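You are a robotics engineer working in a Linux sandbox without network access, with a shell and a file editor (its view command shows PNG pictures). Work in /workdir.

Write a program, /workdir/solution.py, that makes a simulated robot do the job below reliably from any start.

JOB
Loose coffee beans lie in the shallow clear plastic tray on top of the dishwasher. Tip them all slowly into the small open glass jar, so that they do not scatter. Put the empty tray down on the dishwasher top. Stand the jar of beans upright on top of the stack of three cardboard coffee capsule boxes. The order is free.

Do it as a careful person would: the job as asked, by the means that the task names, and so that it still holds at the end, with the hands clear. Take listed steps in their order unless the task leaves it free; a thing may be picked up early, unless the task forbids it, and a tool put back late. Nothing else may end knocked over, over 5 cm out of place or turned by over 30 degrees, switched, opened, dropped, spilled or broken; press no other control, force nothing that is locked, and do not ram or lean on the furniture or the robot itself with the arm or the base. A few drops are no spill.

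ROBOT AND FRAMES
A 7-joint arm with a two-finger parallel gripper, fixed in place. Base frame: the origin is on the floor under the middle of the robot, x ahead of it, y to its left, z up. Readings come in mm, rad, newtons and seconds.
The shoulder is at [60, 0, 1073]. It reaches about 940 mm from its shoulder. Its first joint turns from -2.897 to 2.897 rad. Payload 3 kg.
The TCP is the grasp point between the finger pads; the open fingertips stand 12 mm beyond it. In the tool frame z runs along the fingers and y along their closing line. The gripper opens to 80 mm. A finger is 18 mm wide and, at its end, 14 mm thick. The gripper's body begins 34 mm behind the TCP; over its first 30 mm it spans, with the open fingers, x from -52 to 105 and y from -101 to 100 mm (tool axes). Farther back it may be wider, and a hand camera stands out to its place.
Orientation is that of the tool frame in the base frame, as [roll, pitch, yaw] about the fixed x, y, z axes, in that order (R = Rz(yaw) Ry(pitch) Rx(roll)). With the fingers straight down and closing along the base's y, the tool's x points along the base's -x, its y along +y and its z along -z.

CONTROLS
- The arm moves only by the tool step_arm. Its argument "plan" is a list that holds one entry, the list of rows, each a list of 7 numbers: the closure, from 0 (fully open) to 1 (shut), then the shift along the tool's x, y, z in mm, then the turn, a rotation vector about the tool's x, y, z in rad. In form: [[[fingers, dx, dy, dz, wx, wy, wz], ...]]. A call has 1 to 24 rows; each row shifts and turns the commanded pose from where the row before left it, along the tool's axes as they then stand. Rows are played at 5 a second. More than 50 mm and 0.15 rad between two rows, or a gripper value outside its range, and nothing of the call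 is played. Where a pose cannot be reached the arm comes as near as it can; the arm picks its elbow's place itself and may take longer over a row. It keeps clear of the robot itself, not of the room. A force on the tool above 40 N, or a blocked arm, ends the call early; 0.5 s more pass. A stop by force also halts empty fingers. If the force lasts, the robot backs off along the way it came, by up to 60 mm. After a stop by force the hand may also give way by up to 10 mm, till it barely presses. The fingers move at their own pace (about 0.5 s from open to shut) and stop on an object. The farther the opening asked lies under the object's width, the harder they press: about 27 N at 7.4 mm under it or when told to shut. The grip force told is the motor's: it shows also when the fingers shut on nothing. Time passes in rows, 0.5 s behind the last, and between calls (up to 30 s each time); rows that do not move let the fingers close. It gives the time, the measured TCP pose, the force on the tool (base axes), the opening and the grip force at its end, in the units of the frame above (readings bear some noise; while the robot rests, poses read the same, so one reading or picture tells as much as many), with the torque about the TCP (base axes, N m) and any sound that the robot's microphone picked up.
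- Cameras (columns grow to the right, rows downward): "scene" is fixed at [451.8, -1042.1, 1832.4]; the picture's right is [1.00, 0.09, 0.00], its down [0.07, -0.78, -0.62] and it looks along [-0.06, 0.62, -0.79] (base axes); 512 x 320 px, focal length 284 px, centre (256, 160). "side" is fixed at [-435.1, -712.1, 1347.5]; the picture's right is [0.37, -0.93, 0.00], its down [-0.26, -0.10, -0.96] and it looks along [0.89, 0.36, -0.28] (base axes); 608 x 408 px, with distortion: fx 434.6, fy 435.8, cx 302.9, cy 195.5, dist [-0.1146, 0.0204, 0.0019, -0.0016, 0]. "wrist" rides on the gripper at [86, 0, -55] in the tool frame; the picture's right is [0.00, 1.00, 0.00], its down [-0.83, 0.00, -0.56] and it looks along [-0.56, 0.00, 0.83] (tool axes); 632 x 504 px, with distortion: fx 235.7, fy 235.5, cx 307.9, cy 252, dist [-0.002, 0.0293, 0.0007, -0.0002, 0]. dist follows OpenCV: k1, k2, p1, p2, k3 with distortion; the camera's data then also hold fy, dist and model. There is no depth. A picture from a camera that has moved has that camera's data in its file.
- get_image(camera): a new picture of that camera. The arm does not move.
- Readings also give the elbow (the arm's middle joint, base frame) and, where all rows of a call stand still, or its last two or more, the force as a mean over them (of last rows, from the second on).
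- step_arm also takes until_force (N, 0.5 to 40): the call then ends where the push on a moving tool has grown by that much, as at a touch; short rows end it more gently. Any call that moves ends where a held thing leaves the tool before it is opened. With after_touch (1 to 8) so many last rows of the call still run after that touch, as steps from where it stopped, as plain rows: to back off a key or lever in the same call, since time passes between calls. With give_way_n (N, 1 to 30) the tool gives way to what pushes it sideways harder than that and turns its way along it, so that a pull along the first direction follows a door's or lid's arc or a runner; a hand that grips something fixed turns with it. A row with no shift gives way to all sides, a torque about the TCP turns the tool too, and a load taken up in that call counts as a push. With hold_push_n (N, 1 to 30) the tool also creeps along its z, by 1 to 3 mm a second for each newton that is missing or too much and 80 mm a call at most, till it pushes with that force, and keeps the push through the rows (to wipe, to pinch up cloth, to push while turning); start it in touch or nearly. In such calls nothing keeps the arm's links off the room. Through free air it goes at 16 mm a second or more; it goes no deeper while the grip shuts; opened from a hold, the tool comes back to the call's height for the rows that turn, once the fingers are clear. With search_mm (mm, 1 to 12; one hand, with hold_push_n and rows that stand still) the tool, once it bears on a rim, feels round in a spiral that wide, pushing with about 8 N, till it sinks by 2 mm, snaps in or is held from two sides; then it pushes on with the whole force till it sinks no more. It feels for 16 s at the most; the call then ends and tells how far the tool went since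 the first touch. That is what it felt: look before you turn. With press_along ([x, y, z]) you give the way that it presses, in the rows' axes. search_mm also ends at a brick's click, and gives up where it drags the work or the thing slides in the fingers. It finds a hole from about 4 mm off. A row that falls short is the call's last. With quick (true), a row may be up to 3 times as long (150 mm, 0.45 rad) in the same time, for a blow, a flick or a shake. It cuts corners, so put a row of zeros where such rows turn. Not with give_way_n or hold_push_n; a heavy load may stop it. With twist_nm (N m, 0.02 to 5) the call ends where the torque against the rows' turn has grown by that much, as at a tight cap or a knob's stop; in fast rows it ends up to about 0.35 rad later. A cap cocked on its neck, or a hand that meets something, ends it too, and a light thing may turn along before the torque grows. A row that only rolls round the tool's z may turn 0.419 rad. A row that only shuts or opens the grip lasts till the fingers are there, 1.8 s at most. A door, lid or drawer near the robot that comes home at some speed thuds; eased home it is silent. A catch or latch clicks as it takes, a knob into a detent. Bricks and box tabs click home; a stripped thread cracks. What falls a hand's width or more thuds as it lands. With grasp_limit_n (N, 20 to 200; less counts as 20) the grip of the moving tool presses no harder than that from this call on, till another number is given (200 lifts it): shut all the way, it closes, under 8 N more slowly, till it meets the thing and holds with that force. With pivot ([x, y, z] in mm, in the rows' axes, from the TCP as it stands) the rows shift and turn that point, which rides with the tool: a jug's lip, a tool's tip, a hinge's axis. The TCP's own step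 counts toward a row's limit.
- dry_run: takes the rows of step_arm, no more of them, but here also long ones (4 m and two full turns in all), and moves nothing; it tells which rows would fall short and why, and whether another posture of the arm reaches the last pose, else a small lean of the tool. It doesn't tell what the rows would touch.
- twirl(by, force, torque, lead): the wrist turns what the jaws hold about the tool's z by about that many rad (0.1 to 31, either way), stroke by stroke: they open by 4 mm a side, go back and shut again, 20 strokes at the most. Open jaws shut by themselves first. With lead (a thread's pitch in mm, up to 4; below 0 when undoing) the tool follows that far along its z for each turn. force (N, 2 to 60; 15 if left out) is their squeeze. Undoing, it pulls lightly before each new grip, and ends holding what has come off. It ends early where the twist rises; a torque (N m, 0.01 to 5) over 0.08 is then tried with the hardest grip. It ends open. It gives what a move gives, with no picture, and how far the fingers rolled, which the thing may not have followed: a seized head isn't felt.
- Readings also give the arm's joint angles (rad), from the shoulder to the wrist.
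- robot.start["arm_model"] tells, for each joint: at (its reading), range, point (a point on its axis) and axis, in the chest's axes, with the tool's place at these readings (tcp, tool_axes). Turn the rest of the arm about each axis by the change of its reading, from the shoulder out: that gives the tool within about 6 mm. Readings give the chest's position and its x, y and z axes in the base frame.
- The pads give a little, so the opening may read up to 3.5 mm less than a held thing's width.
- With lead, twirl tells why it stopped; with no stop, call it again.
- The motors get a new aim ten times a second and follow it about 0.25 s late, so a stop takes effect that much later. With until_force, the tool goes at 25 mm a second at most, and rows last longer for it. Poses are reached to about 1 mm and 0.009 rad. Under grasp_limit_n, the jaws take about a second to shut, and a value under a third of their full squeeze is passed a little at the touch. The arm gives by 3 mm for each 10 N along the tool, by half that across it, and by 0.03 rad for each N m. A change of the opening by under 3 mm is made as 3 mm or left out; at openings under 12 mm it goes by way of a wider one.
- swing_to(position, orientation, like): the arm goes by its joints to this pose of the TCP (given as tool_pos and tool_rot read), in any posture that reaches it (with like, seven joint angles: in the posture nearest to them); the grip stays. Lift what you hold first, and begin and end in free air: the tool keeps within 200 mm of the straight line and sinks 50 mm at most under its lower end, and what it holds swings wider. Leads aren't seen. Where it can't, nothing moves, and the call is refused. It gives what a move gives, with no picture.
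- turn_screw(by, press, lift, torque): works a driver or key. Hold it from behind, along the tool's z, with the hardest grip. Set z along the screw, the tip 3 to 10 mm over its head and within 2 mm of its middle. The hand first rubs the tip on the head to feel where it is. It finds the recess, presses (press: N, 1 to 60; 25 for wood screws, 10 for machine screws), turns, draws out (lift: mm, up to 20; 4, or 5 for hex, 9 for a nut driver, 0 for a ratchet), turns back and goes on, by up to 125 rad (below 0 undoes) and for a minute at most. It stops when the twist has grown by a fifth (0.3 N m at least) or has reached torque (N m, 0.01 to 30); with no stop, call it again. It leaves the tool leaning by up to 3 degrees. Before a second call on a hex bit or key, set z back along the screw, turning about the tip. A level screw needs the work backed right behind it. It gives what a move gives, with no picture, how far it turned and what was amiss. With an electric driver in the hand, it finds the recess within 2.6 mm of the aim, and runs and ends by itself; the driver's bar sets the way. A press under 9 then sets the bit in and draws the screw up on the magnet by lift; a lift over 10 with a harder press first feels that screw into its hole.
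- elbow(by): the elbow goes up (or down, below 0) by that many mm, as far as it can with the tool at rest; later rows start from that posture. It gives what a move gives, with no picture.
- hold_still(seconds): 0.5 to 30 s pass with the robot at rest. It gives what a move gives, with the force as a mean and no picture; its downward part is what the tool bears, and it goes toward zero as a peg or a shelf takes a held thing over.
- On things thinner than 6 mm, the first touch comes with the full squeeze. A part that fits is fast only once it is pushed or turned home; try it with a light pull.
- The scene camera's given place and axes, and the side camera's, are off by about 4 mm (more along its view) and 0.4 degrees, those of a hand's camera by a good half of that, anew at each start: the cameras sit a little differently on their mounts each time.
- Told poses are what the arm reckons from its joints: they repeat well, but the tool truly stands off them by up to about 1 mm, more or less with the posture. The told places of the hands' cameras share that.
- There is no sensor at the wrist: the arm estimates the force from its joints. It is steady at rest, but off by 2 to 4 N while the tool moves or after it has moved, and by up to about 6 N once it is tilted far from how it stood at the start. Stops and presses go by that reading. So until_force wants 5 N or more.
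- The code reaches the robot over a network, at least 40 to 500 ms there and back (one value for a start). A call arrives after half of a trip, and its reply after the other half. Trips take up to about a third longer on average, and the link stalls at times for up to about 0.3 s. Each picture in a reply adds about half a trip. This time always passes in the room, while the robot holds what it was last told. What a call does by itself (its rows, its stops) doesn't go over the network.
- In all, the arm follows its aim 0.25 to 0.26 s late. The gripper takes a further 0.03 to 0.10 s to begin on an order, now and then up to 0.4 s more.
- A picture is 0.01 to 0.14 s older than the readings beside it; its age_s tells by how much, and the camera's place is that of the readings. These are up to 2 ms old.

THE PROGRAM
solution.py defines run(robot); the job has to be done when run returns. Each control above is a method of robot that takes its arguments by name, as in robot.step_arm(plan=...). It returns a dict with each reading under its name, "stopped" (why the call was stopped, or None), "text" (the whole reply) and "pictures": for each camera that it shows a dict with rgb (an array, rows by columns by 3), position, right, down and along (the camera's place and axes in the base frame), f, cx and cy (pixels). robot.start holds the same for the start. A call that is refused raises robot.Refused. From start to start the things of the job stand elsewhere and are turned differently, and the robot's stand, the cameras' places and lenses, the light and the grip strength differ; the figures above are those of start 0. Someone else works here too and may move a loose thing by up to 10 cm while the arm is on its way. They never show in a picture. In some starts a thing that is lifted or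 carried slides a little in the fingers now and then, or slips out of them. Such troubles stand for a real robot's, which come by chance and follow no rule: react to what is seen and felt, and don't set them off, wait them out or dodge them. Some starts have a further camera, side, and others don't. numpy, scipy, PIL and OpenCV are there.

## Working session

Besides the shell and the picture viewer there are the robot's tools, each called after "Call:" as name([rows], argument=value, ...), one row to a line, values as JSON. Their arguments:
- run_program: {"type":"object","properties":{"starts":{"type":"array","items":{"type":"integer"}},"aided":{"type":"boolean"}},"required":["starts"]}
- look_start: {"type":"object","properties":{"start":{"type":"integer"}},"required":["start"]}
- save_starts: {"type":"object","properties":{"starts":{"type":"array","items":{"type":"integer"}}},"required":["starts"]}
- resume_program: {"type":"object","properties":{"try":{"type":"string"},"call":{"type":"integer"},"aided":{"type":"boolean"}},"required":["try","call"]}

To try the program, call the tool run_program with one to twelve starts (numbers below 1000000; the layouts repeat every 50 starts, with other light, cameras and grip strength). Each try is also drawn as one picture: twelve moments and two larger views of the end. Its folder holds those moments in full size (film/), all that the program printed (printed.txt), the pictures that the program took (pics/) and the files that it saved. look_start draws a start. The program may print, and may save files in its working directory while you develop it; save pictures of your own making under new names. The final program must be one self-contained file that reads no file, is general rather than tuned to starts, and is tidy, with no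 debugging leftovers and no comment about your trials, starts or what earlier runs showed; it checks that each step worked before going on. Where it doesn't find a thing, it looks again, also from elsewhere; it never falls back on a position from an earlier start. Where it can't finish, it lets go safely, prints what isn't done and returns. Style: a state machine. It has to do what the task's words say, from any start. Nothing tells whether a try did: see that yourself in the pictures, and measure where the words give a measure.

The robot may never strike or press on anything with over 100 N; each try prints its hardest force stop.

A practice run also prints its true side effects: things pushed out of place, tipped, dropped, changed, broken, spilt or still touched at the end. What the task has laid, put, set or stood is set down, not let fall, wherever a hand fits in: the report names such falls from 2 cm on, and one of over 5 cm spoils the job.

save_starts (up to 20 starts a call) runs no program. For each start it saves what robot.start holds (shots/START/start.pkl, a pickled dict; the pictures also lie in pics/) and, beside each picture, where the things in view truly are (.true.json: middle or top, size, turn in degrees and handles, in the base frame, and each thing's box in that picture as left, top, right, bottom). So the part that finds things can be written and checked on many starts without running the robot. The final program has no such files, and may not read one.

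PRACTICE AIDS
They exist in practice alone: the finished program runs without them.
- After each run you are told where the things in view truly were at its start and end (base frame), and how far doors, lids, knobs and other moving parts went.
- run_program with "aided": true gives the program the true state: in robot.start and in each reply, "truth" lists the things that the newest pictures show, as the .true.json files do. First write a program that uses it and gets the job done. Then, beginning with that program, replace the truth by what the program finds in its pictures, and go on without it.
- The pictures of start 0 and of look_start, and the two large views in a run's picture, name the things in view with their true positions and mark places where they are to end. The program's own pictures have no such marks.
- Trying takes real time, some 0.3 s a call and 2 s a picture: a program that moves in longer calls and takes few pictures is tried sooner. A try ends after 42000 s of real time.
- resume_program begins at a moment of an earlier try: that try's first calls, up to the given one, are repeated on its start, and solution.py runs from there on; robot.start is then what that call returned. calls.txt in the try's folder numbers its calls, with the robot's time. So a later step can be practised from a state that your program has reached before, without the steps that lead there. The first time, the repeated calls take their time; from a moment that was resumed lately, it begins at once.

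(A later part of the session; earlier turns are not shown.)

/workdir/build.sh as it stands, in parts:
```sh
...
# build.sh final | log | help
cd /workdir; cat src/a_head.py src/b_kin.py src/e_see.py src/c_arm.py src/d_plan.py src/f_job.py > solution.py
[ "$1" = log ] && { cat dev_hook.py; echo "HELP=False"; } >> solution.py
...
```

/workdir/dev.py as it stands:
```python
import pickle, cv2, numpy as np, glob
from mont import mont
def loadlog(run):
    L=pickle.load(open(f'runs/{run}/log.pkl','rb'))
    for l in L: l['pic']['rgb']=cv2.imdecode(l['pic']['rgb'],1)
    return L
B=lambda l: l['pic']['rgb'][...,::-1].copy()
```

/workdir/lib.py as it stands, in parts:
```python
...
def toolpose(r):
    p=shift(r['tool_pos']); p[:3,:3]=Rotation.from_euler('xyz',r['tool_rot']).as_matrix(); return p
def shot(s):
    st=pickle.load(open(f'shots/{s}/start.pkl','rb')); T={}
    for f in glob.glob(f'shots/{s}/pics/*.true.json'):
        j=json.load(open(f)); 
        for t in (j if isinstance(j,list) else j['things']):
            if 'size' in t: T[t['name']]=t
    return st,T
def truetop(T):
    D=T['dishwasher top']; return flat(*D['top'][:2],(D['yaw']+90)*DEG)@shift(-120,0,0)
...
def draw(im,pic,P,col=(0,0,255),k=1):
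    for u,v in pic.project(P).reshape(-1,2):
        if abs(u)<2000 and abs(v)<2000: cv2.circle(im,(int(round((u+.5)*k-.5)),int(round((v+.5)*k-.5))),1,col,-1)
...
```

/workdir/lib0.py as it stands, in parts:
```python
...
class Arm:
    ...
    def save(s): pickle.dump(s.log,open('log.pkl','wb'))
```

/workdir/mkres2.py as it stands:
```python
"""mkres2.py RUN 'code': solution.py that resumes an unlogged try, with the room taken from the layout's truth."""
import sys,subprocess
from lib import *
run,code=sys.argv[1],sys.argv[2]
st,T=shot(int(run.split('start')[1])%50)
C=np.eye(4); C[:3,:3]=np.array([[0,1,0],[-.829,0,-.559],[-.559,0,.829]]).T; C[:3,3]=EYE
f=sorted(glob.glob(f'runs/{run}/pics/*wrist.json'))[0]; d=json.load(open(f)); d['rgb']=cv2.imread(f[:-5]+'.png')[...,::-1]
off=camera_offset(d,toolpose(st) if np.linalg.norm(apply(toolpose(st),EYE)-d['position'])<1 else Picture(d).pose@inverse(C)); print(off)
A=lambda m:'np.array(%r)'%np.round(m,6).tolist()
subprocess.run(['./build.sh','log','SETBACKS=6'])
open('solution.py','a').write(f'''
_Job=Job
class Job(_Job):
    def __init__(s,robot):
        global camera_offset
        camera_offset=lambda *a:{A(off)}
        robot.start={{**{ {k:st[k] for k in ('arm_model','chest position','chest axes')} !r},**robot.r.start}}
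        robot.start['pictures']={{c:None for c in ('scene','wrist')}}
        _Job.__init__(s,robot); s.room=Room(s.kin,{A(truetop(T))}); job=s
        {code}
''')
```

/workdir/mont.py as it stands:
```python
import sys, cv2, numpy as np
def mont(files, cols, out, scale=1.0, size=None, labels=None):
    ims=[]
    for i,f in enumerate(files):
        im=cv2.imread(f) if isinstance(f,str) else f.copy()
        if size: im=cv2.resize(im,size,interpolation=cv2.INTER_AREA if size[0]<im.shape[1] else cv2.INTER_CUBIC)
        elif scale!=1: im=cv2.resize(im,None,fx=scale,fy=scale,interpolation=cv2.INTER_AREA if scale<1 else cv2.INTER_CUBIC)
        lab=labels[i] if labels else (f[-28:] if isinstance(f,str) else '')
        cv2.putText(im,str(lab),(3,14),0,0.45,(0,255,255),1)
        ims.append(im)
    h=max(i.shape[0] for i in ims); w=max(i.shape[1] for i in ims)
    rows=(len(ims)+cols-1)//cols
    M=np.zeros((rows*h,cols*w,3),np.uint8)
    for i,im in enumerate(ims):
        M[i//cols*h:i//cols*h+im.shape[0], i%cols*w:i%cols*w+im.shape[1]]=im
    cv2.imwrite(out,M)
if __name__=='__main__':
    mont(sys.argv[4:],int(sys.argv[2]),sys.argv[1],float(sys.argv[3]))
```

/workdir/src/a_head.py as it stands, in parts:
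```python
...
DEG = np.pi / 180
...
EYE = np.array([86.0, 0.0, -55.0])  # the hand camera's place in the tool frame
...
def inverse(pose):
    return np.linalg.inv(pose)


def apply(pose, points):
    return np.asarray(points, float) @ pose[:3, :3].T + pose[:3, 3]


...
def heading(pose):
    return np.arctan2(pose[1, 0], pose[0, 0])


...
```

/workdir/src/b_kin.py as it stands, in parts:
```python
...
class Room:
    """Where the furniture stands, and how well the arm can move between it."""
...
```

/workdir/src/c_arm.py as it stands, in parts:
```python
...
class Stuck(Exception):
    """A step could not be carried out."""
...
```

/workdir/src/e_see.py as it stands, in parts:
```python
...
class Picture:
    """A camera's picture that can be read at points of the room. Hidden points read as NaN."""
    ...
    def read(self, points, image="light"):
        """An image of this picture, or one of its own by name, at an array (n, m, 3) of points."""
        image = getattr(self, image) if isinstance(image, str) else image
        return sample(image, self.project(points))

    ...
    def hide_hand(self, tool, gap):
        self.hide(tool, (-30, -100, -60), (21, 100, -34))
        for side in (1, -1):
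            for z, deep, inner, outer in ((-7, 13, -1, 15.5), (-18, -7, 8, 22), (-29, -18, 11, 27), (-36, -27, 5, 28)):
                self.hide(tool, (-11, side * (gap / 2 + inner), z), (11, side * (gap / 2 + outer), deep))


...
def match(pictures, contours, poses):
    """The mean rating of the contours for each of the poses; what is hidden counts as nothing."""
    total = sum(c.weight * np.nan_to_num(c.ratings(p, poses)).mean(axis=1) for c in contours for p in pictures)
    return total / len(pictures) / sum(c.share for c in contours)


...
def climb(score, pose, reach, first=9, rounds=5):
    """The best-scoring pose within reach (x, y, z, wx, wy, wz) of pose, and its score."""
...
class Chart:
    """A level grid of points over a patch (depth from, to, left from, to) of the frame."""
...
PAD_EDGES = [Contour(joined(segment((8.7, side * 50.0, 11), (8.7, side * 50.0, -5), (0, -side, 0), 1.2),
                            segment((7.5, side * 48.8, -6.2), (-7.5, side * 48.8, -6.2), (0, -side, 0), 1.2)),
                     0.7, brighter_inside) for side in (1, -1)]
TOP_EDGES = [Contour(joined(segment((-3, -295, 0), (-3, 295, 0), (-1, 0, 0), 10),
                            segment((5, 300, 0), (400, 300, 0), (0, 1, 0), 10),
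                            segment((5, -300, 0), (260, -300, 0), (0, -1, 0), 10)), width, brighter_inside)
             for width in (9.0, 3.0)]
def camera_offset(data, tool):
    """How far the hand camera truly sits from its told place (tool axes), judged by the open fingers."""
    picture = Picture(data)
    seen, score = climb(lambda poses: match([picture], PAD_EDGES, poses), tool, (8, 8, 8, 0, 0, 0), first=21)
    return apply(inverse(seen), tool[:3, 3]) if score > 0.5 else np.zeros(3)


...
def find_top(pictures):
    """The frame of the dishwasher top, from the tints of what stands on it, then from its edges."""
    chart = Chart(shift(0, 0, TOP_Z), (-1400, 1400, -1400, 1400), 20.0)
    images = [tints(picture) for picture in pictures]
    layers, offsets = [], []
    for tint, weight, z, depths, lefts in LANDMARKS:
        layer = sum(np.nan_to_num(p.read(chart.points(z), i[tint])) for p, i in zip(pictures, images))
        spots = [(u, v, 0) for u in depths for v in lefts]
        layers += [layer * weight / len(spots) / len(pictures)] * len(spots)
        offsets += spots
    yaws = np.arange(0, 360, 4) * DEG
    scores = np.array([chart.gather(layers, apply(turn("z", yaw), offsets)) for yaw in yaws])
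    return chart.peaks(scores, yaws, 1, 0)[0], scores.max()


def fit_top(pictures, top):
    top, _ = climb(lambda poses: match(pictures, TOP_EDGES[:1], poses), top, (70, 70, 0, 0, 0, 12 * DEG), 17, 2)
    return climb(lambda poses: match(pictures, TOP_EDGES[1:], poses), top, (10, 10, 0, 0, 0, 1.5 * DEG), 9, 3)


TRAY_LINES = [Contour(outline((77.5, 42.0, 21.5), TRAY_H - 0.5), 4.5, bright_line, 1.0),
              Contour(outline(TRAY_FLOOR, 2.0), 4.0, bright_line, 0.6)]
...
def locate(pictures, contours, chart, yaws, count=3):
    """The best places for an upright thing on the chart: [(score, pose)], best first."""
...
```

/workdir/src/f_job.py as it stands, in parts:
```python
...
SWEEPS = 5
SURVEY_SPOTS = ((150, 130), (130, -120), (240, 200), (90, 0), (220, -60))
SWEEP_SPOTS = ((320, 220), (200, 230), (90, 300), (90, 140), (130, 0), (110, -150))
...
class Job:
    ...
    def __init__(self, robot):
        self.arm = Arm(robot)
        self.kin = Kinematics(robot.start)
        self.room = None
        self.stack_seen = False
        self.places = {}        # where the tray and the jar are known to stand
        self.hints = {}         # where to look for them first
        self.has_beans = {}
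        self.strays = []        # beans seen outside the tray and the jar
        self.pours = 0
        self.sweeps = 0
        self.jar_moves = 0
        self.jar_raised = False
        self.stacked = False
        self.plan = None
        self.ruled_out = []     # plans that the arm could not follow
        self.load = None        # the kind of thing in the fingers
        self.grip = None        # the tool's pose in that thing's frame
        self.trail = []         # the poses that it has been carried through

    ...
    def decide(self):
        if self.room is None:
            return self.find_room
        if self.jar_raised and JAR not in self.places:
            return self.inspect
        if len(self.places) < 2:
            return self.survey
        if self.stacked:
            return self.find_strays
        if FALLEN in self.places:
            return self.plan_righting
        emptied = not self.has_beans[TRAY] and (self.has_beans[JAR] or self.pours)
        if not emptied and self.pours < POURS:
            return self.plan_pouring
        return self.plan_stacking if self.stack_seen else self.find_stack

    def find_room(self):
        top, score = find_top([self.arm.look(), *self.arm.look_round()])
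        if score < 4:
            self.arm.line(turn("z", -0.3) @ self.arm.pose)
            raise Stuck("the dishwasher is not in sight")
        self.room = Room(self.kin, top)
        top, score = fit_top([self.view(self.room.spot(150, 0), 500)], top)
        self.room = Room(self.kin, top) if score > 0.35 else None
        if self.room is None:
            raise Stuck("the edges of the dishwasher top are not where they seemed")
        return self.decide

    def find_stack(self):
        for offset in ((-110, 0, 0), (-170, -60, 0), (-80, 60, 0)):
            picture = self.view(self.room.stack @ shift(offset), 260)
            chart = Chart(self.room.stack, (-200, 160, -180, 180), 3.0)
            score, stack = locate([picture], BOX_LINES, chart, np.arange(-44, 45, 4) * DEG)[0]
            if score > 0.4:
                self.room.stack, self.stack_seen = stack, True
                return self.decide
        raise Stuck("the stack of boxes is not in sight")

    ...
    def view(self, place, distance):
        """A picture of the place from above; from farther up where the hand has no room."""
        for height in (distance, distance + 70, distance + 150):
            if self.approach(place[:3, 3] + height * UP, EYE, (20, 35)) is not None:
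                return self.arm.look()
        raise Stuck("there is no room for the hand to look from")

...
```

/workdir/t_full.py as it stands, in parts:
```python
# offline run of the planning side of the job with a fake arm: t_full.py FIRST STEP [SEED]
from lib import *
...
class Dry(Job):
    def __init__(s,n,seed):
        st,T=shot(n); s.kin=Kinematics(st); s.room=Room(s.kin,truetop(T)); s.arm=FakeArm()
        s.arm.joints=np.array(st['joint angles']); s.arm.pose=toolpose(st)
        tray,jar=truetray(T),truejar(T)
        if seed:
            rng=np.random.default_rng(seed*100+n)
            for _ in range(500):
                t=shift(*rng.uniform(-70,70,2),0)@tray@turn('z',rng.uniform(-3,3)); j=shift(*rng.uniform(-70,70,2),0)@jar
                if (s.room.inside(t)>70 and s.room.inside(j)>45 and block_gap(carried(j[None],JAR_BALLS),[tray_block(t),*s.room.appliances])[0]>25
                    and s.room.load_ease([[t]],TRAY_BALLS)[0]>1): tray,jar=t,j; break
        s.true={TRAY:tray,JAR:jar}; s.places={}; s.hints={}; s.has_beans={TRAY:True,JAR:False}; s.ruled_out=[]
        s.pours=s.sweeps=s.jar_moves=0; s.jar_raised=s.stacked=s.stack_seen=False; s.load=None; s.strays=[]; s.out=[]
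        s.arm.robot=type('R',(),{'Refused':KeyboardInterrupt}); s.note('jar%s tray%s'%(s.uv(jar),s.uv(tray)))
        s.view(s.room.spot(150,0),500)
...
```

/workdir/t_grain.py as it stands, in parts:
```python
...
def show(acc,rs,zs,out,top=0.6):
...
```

View /workdir/v/ver5.png

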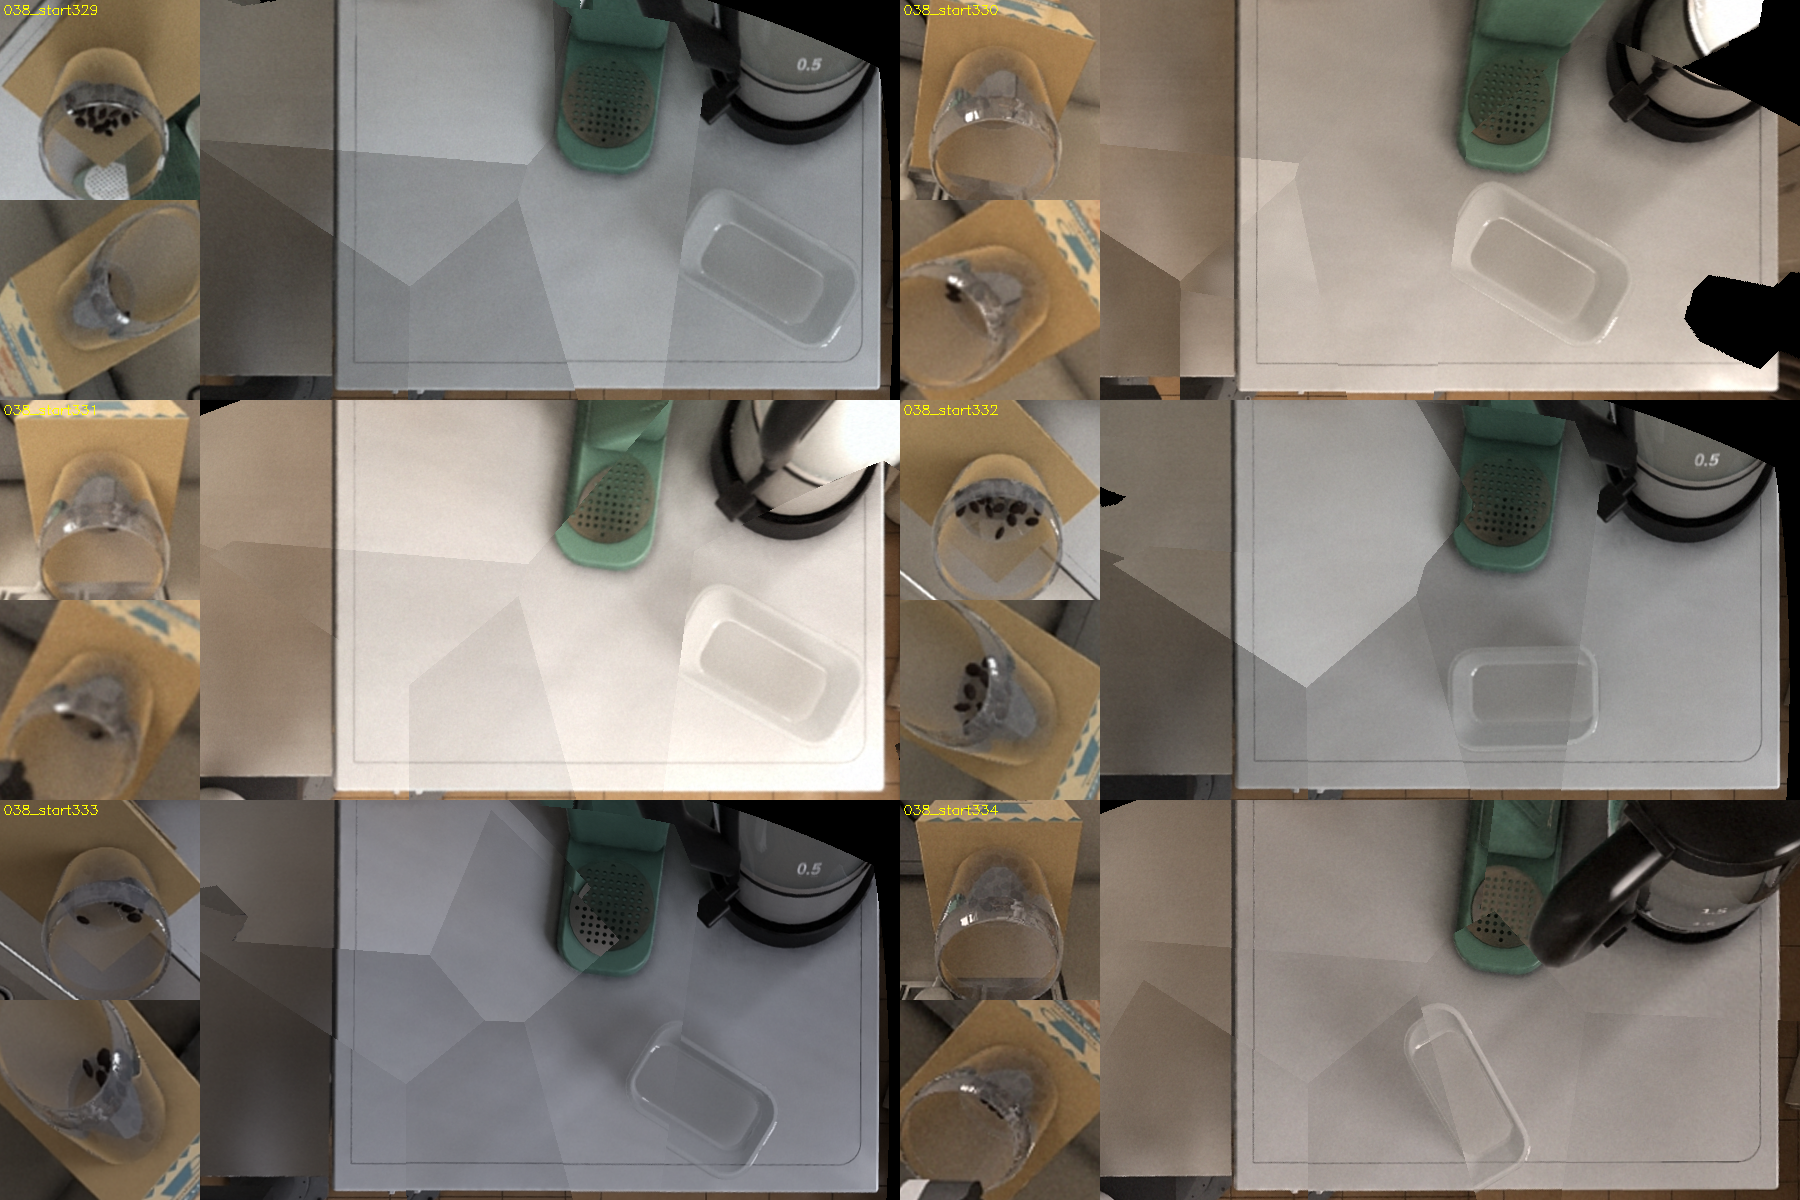

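View /workdir/v/st.png

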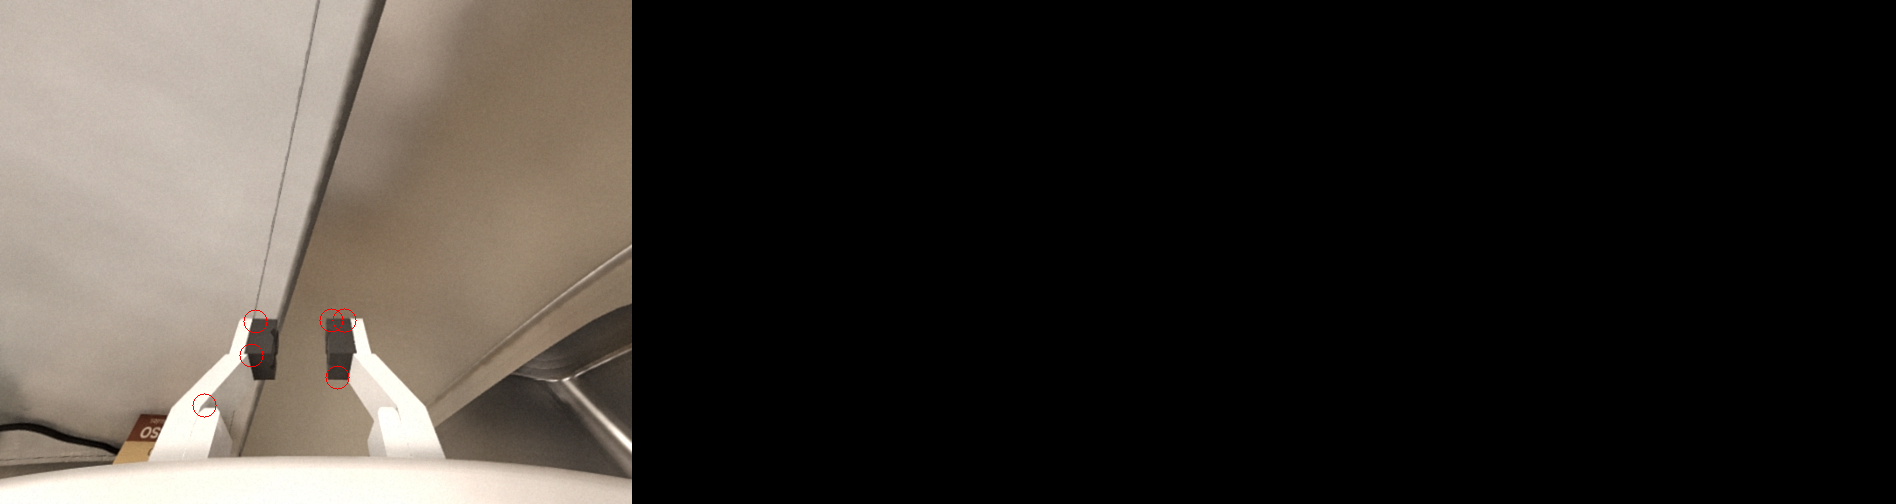

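```bash
cd /workdir && cat > t_room.py <<'E'
from lib import *
import sys,warnings,os; warnings.simplefilter('ignore')
C=np.eye(4); C[:3,:3]=np.array([[0,1,0],[-.827,0,-.5622],[-.5622,0,.827]]).T; C[:3,3]=EYE
def load(f):
    d=json.load(open(f)); d['rgb']=cv2.imread(f[:-5]+'.png')[...,::-1]; return d
def err(top,true):
    e=inverse(true)@top; return '(%4.0f %4.0f %5.1f)'%(e[0,3],e[1,3],heading(e)/DEG)
def room_pics(r):
    fs=sorted(glob.glob(r+'/pics/*wrist.json')); d=load(fs[0]); off=camera_offset(d,Picture(d).pose@inverse(C))
    def wrist(f):
        d=load(f); tool=Picture(d).pose@inverse(C); p=Picture(d,tool[:3,:3]@off); p.hide_hand(tool,80); p.rgb=d['rgb']; return p
    first=[wrist(fs[1])]
    for f in sorted(glob.glob(r+'/pics/00[1-9]_s*.json')): d=load(f); p=Picture(d); p.rgb=d['rgb']; first.append(p)
    return first,[wrist(f) for f in fs[2:5]],truetop(shot(int(r.split('start')[1])%50)[1])
if __name__=='__main__':
  for r in sorted(sum((glob.glob('runs/'+p) for p in sys.argv[1:]),[])):
    first,views,true=room_pics(r)
    top,s=find_top(first); top2,s2=fit_top(views[:1],top)
    print(r[5:],len(first),'coarse',err(top,true),'%.1f'%s,'fine',err(top2,true),'%.2f'%s2,'true %.2f'%fit_top(views[:1],true)[1])
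    if '330' in r:
        tiles=[]
        for p in first+views[:1]:
            im=np.ascontiguousarray(p.rgb[...,::-1]); draw(im,p,apply(top2,TOP_EDGES[0].points)); draw(im,p,apply(top,TOP_EDGES[0].points),(255,0,0)); tiles.append(im)
        mont(tiles,len(tiles),'v/st.png')
E
python3 t_room.py '037_*' '038_*'
```

```text
037_start313 3 coarse ( -45   70 -12.0) 7.8 fine (  -1    1   0.1) 0.80 true 0.80
037_start314 3 coarse ( -35   10  -4.0) 7.9 fine (  -1    2  -0.1) 0.81 true 0.81
037_start315 3 coarse ( -35  -20   4.0) 7.7 fine (  -1   -1   0.3) 0.80 true 0.80
037_start316 3 coarse ( -25  -20   4.0) 8.8 fine (   1   -3  -0.0) 0.83 true 0.83
037_start317 3 coarse ( -35   30  -4.0) 8.4 fine (  -2   -4   0.0) 0.71 true 0.71
037_start318 3 coarse ( -35   20  -4.0) 10.1 fine (   1   -2   0.2) 0.80 true 0.80
037_start319 3 coarse (  -5   20  -4.0) 8.6 fine (   2   -2   0.1) 0.89 true 0.89
037_start320 3 coarse ( -45   40  -4.0) 7.2 fine (  -0   -1   0.2) 0.83 true 0.83
037_start321 3 coarse ( -15   20  -4.0) 8.8 fine (   1    1   0.0) 0.85 true 0.85
037_start322 3 coarse ( -45   20  -4.0) 8.7 fine (  -0    1   0.4) 0.87 true 0.87
038_start323 3 coarse (  -5   20  -4.0) 8.6 fine (   1   -3   0.1) 0.84 true 0.84
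038_start324 3 coarse ( -25   20  -4.0) 5.8 fine (  -1    0   0.1) 0.86 true 0.86
038_start325 3 coarse ( -25   20   0.0) 9.7 fine (  -0   -1   0.1) 0.81 true 0.81
038_start326 3 coarse ( -15   10   0.0) 8.7 fine (  -1   -2  -0.1) 0.83 true 0.83
038_start327 3 coarse ( -35   30  -4.0) 7.0 fine (   1    1   0.1) 0.83 true 0.83
038_start328 3 coarse (   5    0   0.0) 8.5 fine (  -0   -1   0.1) 0.86 true 0.86
038_start329 3 coarse ( -35   40  -4.0) 10.2 fine (  -0   -1  -0.1) 0.80 true 0.80
038_start330 3 coarse (   5  110 -12.0) 7.6 fine (   2  140  -0.3) 0.38 true 0.66
038_start331 3 coarse (  35  -50   4.0) 5.9 fine (  -1   -1   0.1) 0.73 true 0.73
038_start332 3 coarse ( -15    0  -2.0) 9.8 fine (  -0    1   0.4) 0.72 true 0.72
038_start333 3 coarse ( -15  -20   4.0) 10.3 fine (  -1    2  -0.1) 0.86 true 0.86
038_start334 3 coarse (  -5    0   0.0) 9.8 fine (   1    1   0.3) 0.89 true 0.89
```

View /workdir/v/st.png

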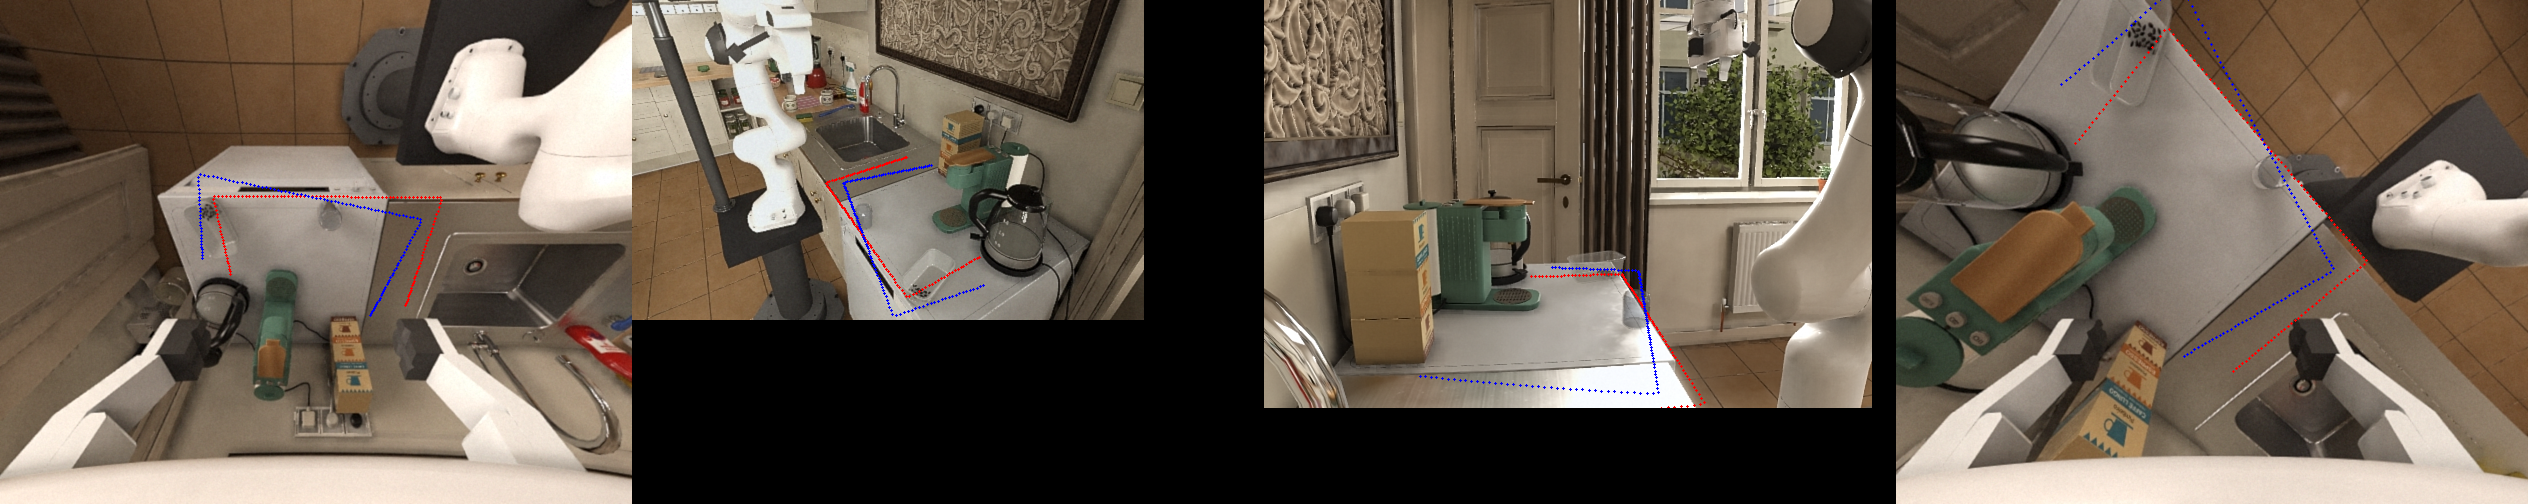

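```bash
cd /workdir && python3 - <<'E'
s=open('src/e_see.py').read()
old=s[s.index("def fit_top("):s.index("TRAY_LINES = ")]
new='''def fit_top(picture, top):
    """The frame of the dishwasher top by its edges in a picture from above, and how well they show."""
    chart = Chart(top, (-350, 650, -650, 650), 5.0)
    _, top = locate([picture], TOP_EDGES[:1], chart, np.arange(-36, 37) * DEG)[0]
    return climb(lambda poses: match([picture], TOP_EDGES[1:], poses), top, (10, 10, 0, 0, 0, 1.5 * DEG), 9, 3)


'''
s=s.replace(old,new).replace('from the tints of what stands on it, then from its edges."""','roughly, from the tints of what stands on it."""')
open('src/e_see.py','w').write(s)
s=open('src/f_job.py').read()
old=s[s.index("        self.room = Room(self.kin, top)\n        top, score = fit_top"):s.index("    def find_stack")]
new='''        self.room = Room(self.kin, top)
        for spot in OVERVIEW_SPOTS:
            top, score = fit_top(self.view(self.room.spot(*spot), 500), self.room.top)
            if score > 0.55:
                self.room, self.top_seen = Room(self.kin, top), True
                return self.decide
        raise Stuck("the edges of the dishwasher top are not where they seemed")

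'''
s=s.replace(old,new).replace("        if self.room is None:\n            return self.find_room","        if not self.top_seen:\n            return self.find_room")
s=s.replace("        self.room = None\n        self.stack_seen","        self.room = None\n        self.top_seen = False\n        self.stack_seen")
s=s.replace("SURVEY_SPOTS = ","OVERVIEW_SPOTS = ((150, 0), (120, -110), (120, 110))\nSURVEY_SPOTS = ",1)
open('src/f_job.py','w').write(s)
s=open('t_room.py').read().replace("views[:1],top","views[0],top").replace("views[:1],true","views[0],true"); open('t_room.py','w').write(s)
s=open('t_full.py').read().replace("s.pours=s.sweeps","s.top_seen=True; s.pours=s.sweeps"); open('t_full.py','w').write(s)
s=open('mkres2.py').read().replace("; job=s","; job=s; s.top_seen=True"); open('mkres2.py','w').write(s)
E
time python3 t_room.py '037_*' '038_*' | cut -c1-90
```

```text
037_start313 3 coarse ( -45   70 -12.0) 7.8 fine (  -1    1   0.2) 0.80 true 0.80
037_start314 3 coarse ( -35   10  -4.0) 7.9 fine (  -1    2  -0.0) 0.81 true 0.81
037_start315 3 coarse ( -35  -20   4.0) 7.7 fine (  -2   -0   0.2) 0.80 true 0.80
037_start316 3 coarse ( -25  -20   4.0) 8.8 fine (   1   -3  -0.0) 0.83 true 0.83
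037_start317 3 coarse ( -35   30  -4.0) 8.4 fine (  -2   -3  -0.1) 0.71 true 0.71
037_start318 3 coarse ( -35   20  -4.0) 10.1 fine (   1   -2   0.2) 0.80 true 0.80
037_start319 3 coarse (  -5   20  -4.0) 8.6 fine (   2   -2   0.1) 0.89 true 0.89
037_start320 3 coarse ( -45   40  -4.0) 7.2 fine (   0   -1   0.2) 0.83 true 0.83
037_start321 3 coarse ( -15   20  -4.0) 8.8 fine (   1    1   0.1) 0.85 true 0.85
037_start322 3 coarse ( -45   20  -4.0) 8.7 fine (  -0    1   0.3) 0.87 true 0.87
038_start323 3 coarse (  -5   20  -4.0) 8.6 fine (   1   -3   0.1) 0.84 true 0.84
038_start324 3 coarse ( -25   20  -4.0) 5.8 fine (  -0    0  -0.0) 0.86 true 0.86
038_start325 3 coarse ( -25   20   0.0) 9.7 fine (   0   -1   0.1) 0.81 true 0.81
038_start326 3 coarse ( -15   10   0.0) 8.7 fine (  -1   -2  -0.0) 0.83 true 0.83
038_start327 3 coarse ( -35   30  -4.0) 7.0 fine (   1    0   0.2) 0.83 true 0.83
038_start328 3 coarse (   5    0   0.0) 8.5 fine (  -0   -0   0.1) 0.86 true 0.86
038_start329 3 coarse ( -35   40  -4.0) 10.2 fine (  -0   -1  -0.2) 0.80 true 0.80
038_start330 3 coarse (   5  110 -12.0) 7.6 fine (   2   -3   0.2) 0.66 true 0.66
038_start331 3 coarse (  35  -50   4.0) 5.9 fine (  -1   -0   0.0) 0.73 true 0.73
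038_start332 3 coarse ( -15    0  -2.0) 9.8 fine (   0    1   0.4) 0.72 true 0.72
038_start333 3 coarse ( -15  -20   4.0) 10.3 fine (  -1    2  -0.1) 0.86 true 0.86
038_start334 3 coarse (  -5    0   0.0) 9.8 fine (   1    1   0.3) 0.89 true 0.89
real	0m28.083s
user	0m27.477s
sys	0m0.566s
```

Call:
save_starts(starts=[1000,1001,1002,1003,1004,1005,1006,1007,1008,1009,1010,1011,1012,1013,1014,1015,1016,1017,1018,1019])

```text
shots/1000: start.pkl, pics/000_scene.true.json, pics/000_wrist.true.json, pics/000_side.true.json
shots/1001: start.pkl, pics/000_scene.true.json, pics/000_wrist.true.json, pics/000_side.true.json
shots/1002: start.pkl, pics/000_scene.true.json, pics/000_wrist.true.json, pics/000_side.true.json
shots/1003: start.pkl, pics/000_scene.true.json, pics/000_wrist.true.json, pics/000_side.true.json
shots/1004: start.pkl, pics/000_scene.true.json, pics/000_wrist.true.json, pics/000_side.true.json
shots/1005: start.pkl, pics/000_scene.true.json, pics/000_wrist.true.json, pics/000_side.true.json
shots/1006: start.pkl, pics/000_scene.true.json, pics/000_wrist.true.json, pics/000_side.true.json
shots/1007: start.pkl, pics/000_scene.true.json, pics/000_wrist.true.json, pics/000_side.true.json
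shots/1008: start.pkl, pics/000_scene.true.json, pics/000_wrist.true.json, pics/000_side.true.json
shots/1009: start.pkl, pics/000_scene.true.json, pics/000_wrist.true.json, pics/000_side.true.json
shots/1010: start.pkl, pics/000_scene.true.json, pics/000_wrist.true.json, pics/000_side.true.json
shots/1011: start.pkl, pics/000_scene.true.json, pics/000_wrist.true.json, pics/000_side.true.json
shots/1012: start.pkl, pics/000_scene.true.json, pics/000_wrist.true.json, pics/000_side.true.json
shots/1013: start.pkl, pics/000_scene.true.json, pics/000_wrist.true.json, pics/000_side.true.json
shots/1014: start.pkl, pics/000_scene.true.json, pics/000_wrist.true.json, pics/000_side.true.json
shots/1015: start.pkl, pics/000_scene.true.json, pics/000_wrist.true.json, pics/000_side.true.json
shots/1016: start.pkl, pics/000_scene.true.json, pics/000_wrist.true.json, pics/000_side.true.json
shots/1017: start.pkl, pics/000_scene.true.json, pics/000_wrist.true.json, pics/000_side.true.json
shots/1018: start.pkl, pics/000_scene.true.json, pics/000_wrist.true.json, pics/000_side.true.json
shots/1019: start.pkl, pics/000_scene.true.json, pics/000_wrist.true.json, pics/000_side.true.json
```

Call:
save_starts(starts=[1030,1031,1032,1033,1034,1035,1036,1037,1038,1039,1040,1041,1042,1043,1044,1045,1046,1047,1048,1049])

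```text
shots/1030: start.pkl, pics/000_scene.true.json, pics/000_wrist.true.json, pics/000_side.true.json
shots/1031: start.pkl, pics/000_scene.true.json, pics/000_wrist.true.json, pics/000_side.true.json
shots/1032: start.pkl, pics/000_scene.true.json, pics/000_wrist.true.json, pics/000_side.true.json
shots/1033: start.pkl, pics/000_scene.true.json, pics/000_wrist.true.json, pics/000_side.true.json
shots/1034: start.pkl, pics/000_scene.true.json, pics/000_wrist.true.json, pics/000_side.true.json
shots/1035: start.pkl, pics/000_scene.true.json, pics/000_wrist.true.json, pics/000_side.true.json
shots/1036: start.pkl, pics/000_scene.true.json, pics/000_wrist.true.json, pics/000_side.true.json
shots/1037: start.pkl, pics/000_scene.true.json, pics/000_wrist.true.json, pics/000_side.true.json
shots/1038: start.pkl, pics/000_scene.true.json, pics/000_wrist.true.json, pics/000_side.true.json
shots/1039: start.pkl, pics/000_scene.true.json, pics/000_wrist.true.json, pics/000_side.true.json
shots/1040: start.pkl, pics/000_scene.true.json, pics/000_wrist.true.json, pics/000_side.true.json
shots/1041: start.pkl, pics/000_scene.true.json, pics/000_wrist.true.json, pics/000_side.true.json
shots/1042: start.pkl, pics/000_scene.true.json, pics/000_wrist.true.json, pics/000_side.true.json
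shots/1043: start.pkl, pics/000_scene.true.json, pics/000_wrist.true.json, pics/000_side.true.json
shots/1044: start.pkl, pics/000_scene.true.json, pics/000_wrist.true.json, pics/000_side.true.json
shots/1045: start.pkl, pics/000_scene.true.json, pics/000_wrist.true.json, pics/000_side.true.json
shots/1046: start.pkl, pics/000_scene.true.json, pics/000_wrist.true.json, pics/000_side.true.json
shots/1047: start.pkl, pics/000_scene.true.json, pics/000_wrist.true.json, pics/000_side.true.json
shots/1048: start.pkl, pics/000_scene.true.json, pics/000_wrist.true.json, pics/000_side.true.json
shots/1049: start.pkl, pics/000_scene.true.json, pics/000_wrist.true.json, pics/000_side.true.json
```

Call:
save_starts(starts=[1020,1021,1022,1023,1024,1025,1026,1027,1028,1029,1080,1130,1180,1081,1131,1082,1132,1095,1145,1063])

```text
shots/1020: start.pkl, pics/000_scene.true.json, pics/000_wrist.true.json, pics/000_side.true.json
shots/1021: start.pkl, pics/000_scene.true.json, pics/000_wrist.true.json, pics/000_side.true.json
shots/1022: start.pkl, pics/000_scene.true.json, pics/000_wrist.true.json, pics/000_side.true.json
shots/1023: start.pkl, pics/000_scene.true.json, pics/000_wrist.true.json, pics/000_side.true.json
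shots/1024: start.pkl, pics/000_scene.true.json, pics/000_wrist.true.json, pics/000_side.true.json
shots/1025: start.pkl, pics/000_scene.true.json, pics/000_wrist.true.json, pics/000_side.true.json
shots/1026: start.pkl, pics/000_scene.true.json, pics/000_wrist.true.json, pics/000_side.true.json
shots/1027: start.pkl, pics/000_scene.true.json, pics/000_wrist.true.json, pics/000_side.true.json
shots/1028: start.pkl, pics/000_scene.true.json, pics/000_wrist.true.json, pics/000_side.true.json
shots/1029: start.pkl, pics/000_scene.true.json, pics/000_wrist.true.json, pics/000_side.true.json
shots/1080: start.pkl, pics/000_scene.true.json, pics/000_wrist.true.json, pics/000_side.true.json
shots/1130: start.pkl, pics/000_scene.true.json, pics/000_wrist.true.json, pics/000_side.true.json
shots/1180: start.pkl, pics/000_scene.true.json, pics/000_wrist.true.json, pics/000_side.true.json
shots/1081: start.pkl, pics/000_scene.true.json, pics/000_wrist.true.json, pics/000_side.true.json
shots/1131: start.pkl, pics/000_scene.true.json, pics/000_wrist.true.json, pics/000_side.true.json
shots/1082: start.pkl, pics/000_scene.true.json, pics/000_wrist.true.json, pics/000_side.true.json
shots/1132: start.pkl, pics/000_scene.true.json, pics/000_wrist.true.json, pics/000_side.true.json
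shots/1095: start.pkl, pics/000_scene.true.json, pics/000_wrist.true.json, pics/000_side.true.json
shots/1145: start.pkl, pics/000_scene.true.json, pics/000_wrist.true.json, pics/000_side.true.json
shots/1063: start.pkl, pics/000_scene.true.json, pics/000_wrist.true.json, pics/000_side.true.json
```

```bash
cd /workdir && cat > t_room2.py <<'E'
from t_room import *
R=[]
for n in SHOTS:
    st,T=shot(n); true=truetop(T); tool=toolpose(st); P=st['pictures']
    pw=Picture(P['wrist']); seen,cs=climb(lambda poses: match([pw], PAD_EDGES, poses), tool, (8, 8, 8, 0, 0, 0), first=21)
    off=apply(inverse(seen),tool[:3,3]); w=Picture(P['wrist'],tool[:3,:3]@off); w.hide_hand(tool,80)
    row=[n,cs,np.linalg.norm(off)]
    for pics in ([w]+[Picture(P[c]) for c in P if c!='wrist'],[w,Picture(P['scene'])]):
        top,s=find_top(pics); e=inverse(true)@top; row+=[np.hypot(*e[:2,3]),abs(heading(e))/DEG,s]
    R.append(row)
R=np.array(R); np.save('v/room2.npy',R); print(len(R))
for k,name in enumerate(['pad score','offset','err3','ang3','score3','err2','ang2','score2'],1):
    o=np.argsort(R[:,k]); print(name,'low',[(int(R[i,0]),round(float(R[i,k]),2)) for i in o[:3]],'median %.2f'%np.median(R[:,k]),'high',[(int(R[i,0]),round(float(R[i,k]),1)) for i in o[-5:]])
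E
time python3 t_room2.py
```

```text
121
pad score low [(26, 0.61), (1032, 0.64), (1145, 0.68)] median 0.91 high [(1026, 0.9), (1004, 0.9), (1180, 0.9), (25, 0.9), (51, 0.9)]
offset low [(42, 0.36), (1025, 0.59), (100, 0.78)] median 3.08 high [(10, 7.1), (26, 7.8), (45, 8.0), (1036, 8.0), (1095, 10.0)]
err3 low [(1000, 5.0), (41, 5.0), (1041, 5.0)] median 30.41 high [(32, 61.8), (18, 65.0), (48, 80.2), (37, 81.4), (49, 81.4)]
ang3 low [(14, 0.0), (21, 0.0), (356, 0.0)] median 4.00 high [(48, 8.0), (1010, 8.0), (1082, 10.0), (32, 10.0), (43, 12.0)]
score3 low [(1017, 5.44), (1032, 6.04), (1018, 6.14)] median 8.70 high [(1004, 10.4), (21, 10.4), (1145, 10.5), (1014, 10.5), (1046, 10.7)]
err2 low [(1000, 5.0), (39, 5.0), (1032, 5.0)] median 32.02 high [(38, 65.0), (7, 71.6), (1001, 74.3), (1008, 81.4), (30, 116.3)]
ang2 low [(16, 0.0), (1000, 0.0), (356, 0.0)] median 4.00 high [(1082, 10.0), (7, 12.0), (36, 12.0), (1001, 16.0), (1008, 16.0)]
score2 low [(2, 5.43), (1017, 5.9), (1025, 6.27)] median 8.76 high [(1046, 10.5), (1011, 10.7), (1004, 10.8), (1014, 11.1), (21, 12.0)]
real	0m43.879s
user	0m43.014s
sys	0m0.763s
```

```bash
cd /workdir && python3 - <<'E'
from t_room import *
tiles=[];labels=[]
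for n in (1095,45,1036,26,1032,1145,10,1000):
    st,T=shot(n); tool=toolpose(st); P=st['pictures']
    pw=Picture(P['wrist']); seen,cs=climb(lambda poses: match([pw], PAD_EDGES, poses), tool, (8, 8, 8, 0, 0, 0), first=21)
    s2,c2=climb(lambda poses: match([pw], PAD_EDGES, poses), tool, (13, 13, 13, 0, 0, 0), first=41)
    off=apply(inverse(seen),tool[:3,3]); print(n,off,'%.2f'%cs,apply(inverse(s2),tool[:3,3]),'%.2f'%c2,st['finger_gap'],P['wrist']['f'])
    im=cv2.resize(np.ascontiguousarray(P['wrist']['rgb'][...,::-1]),None,fx=2,fy=2,interpolation=cv2.INTER_CUBIC)
    for c in PAD_EDGES: draw(im,pw,apply(seen,c.points),k=2)
    tiles.append(im[580:820,260:1000].copy()); labels.append(str(n))
mont(tiles,2,'v/st.png',labels=labels)
E
```

```text
1095 [ 7.55 -2.9  -5.9 ] 0.75 [ 7.52 -2.88 -5.89] 0.75 80.0 235.7
45 [ 5.8  -4.55 -3.  ] 0.76 [-1.99  0.49  1.79] 0.78 80.0 235.7
1036 [ 5.65 -2.8  -4.95] 0.91 [ 5.65 -2.8  -4.96] 0.91 80.0 235.7
26 [-1.7   6.35 -4.25] 0.61 [  6.38   1.54 -10.2 ] 0.91 79.9 235.7
1032 [-1.65  0.55 -0.05] 0.64 [-1.67  0.53 -0.04] 0.64 79.9 235.7
1145 [ 3.45  0.45 -2.95] 0.68 [12.03 -4.63 -8.33] 0.79 79.9 235.7
10 [ 3.65 -2.75 -5.45] 0.91 [ 3.62 -2.76 -5.48] 0.91 80.0 235.7
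1000 [-3.95 -2.15  2.65] 0.91 [-3.9  -2.15  2.64] 0.91 80.0 235.7
```

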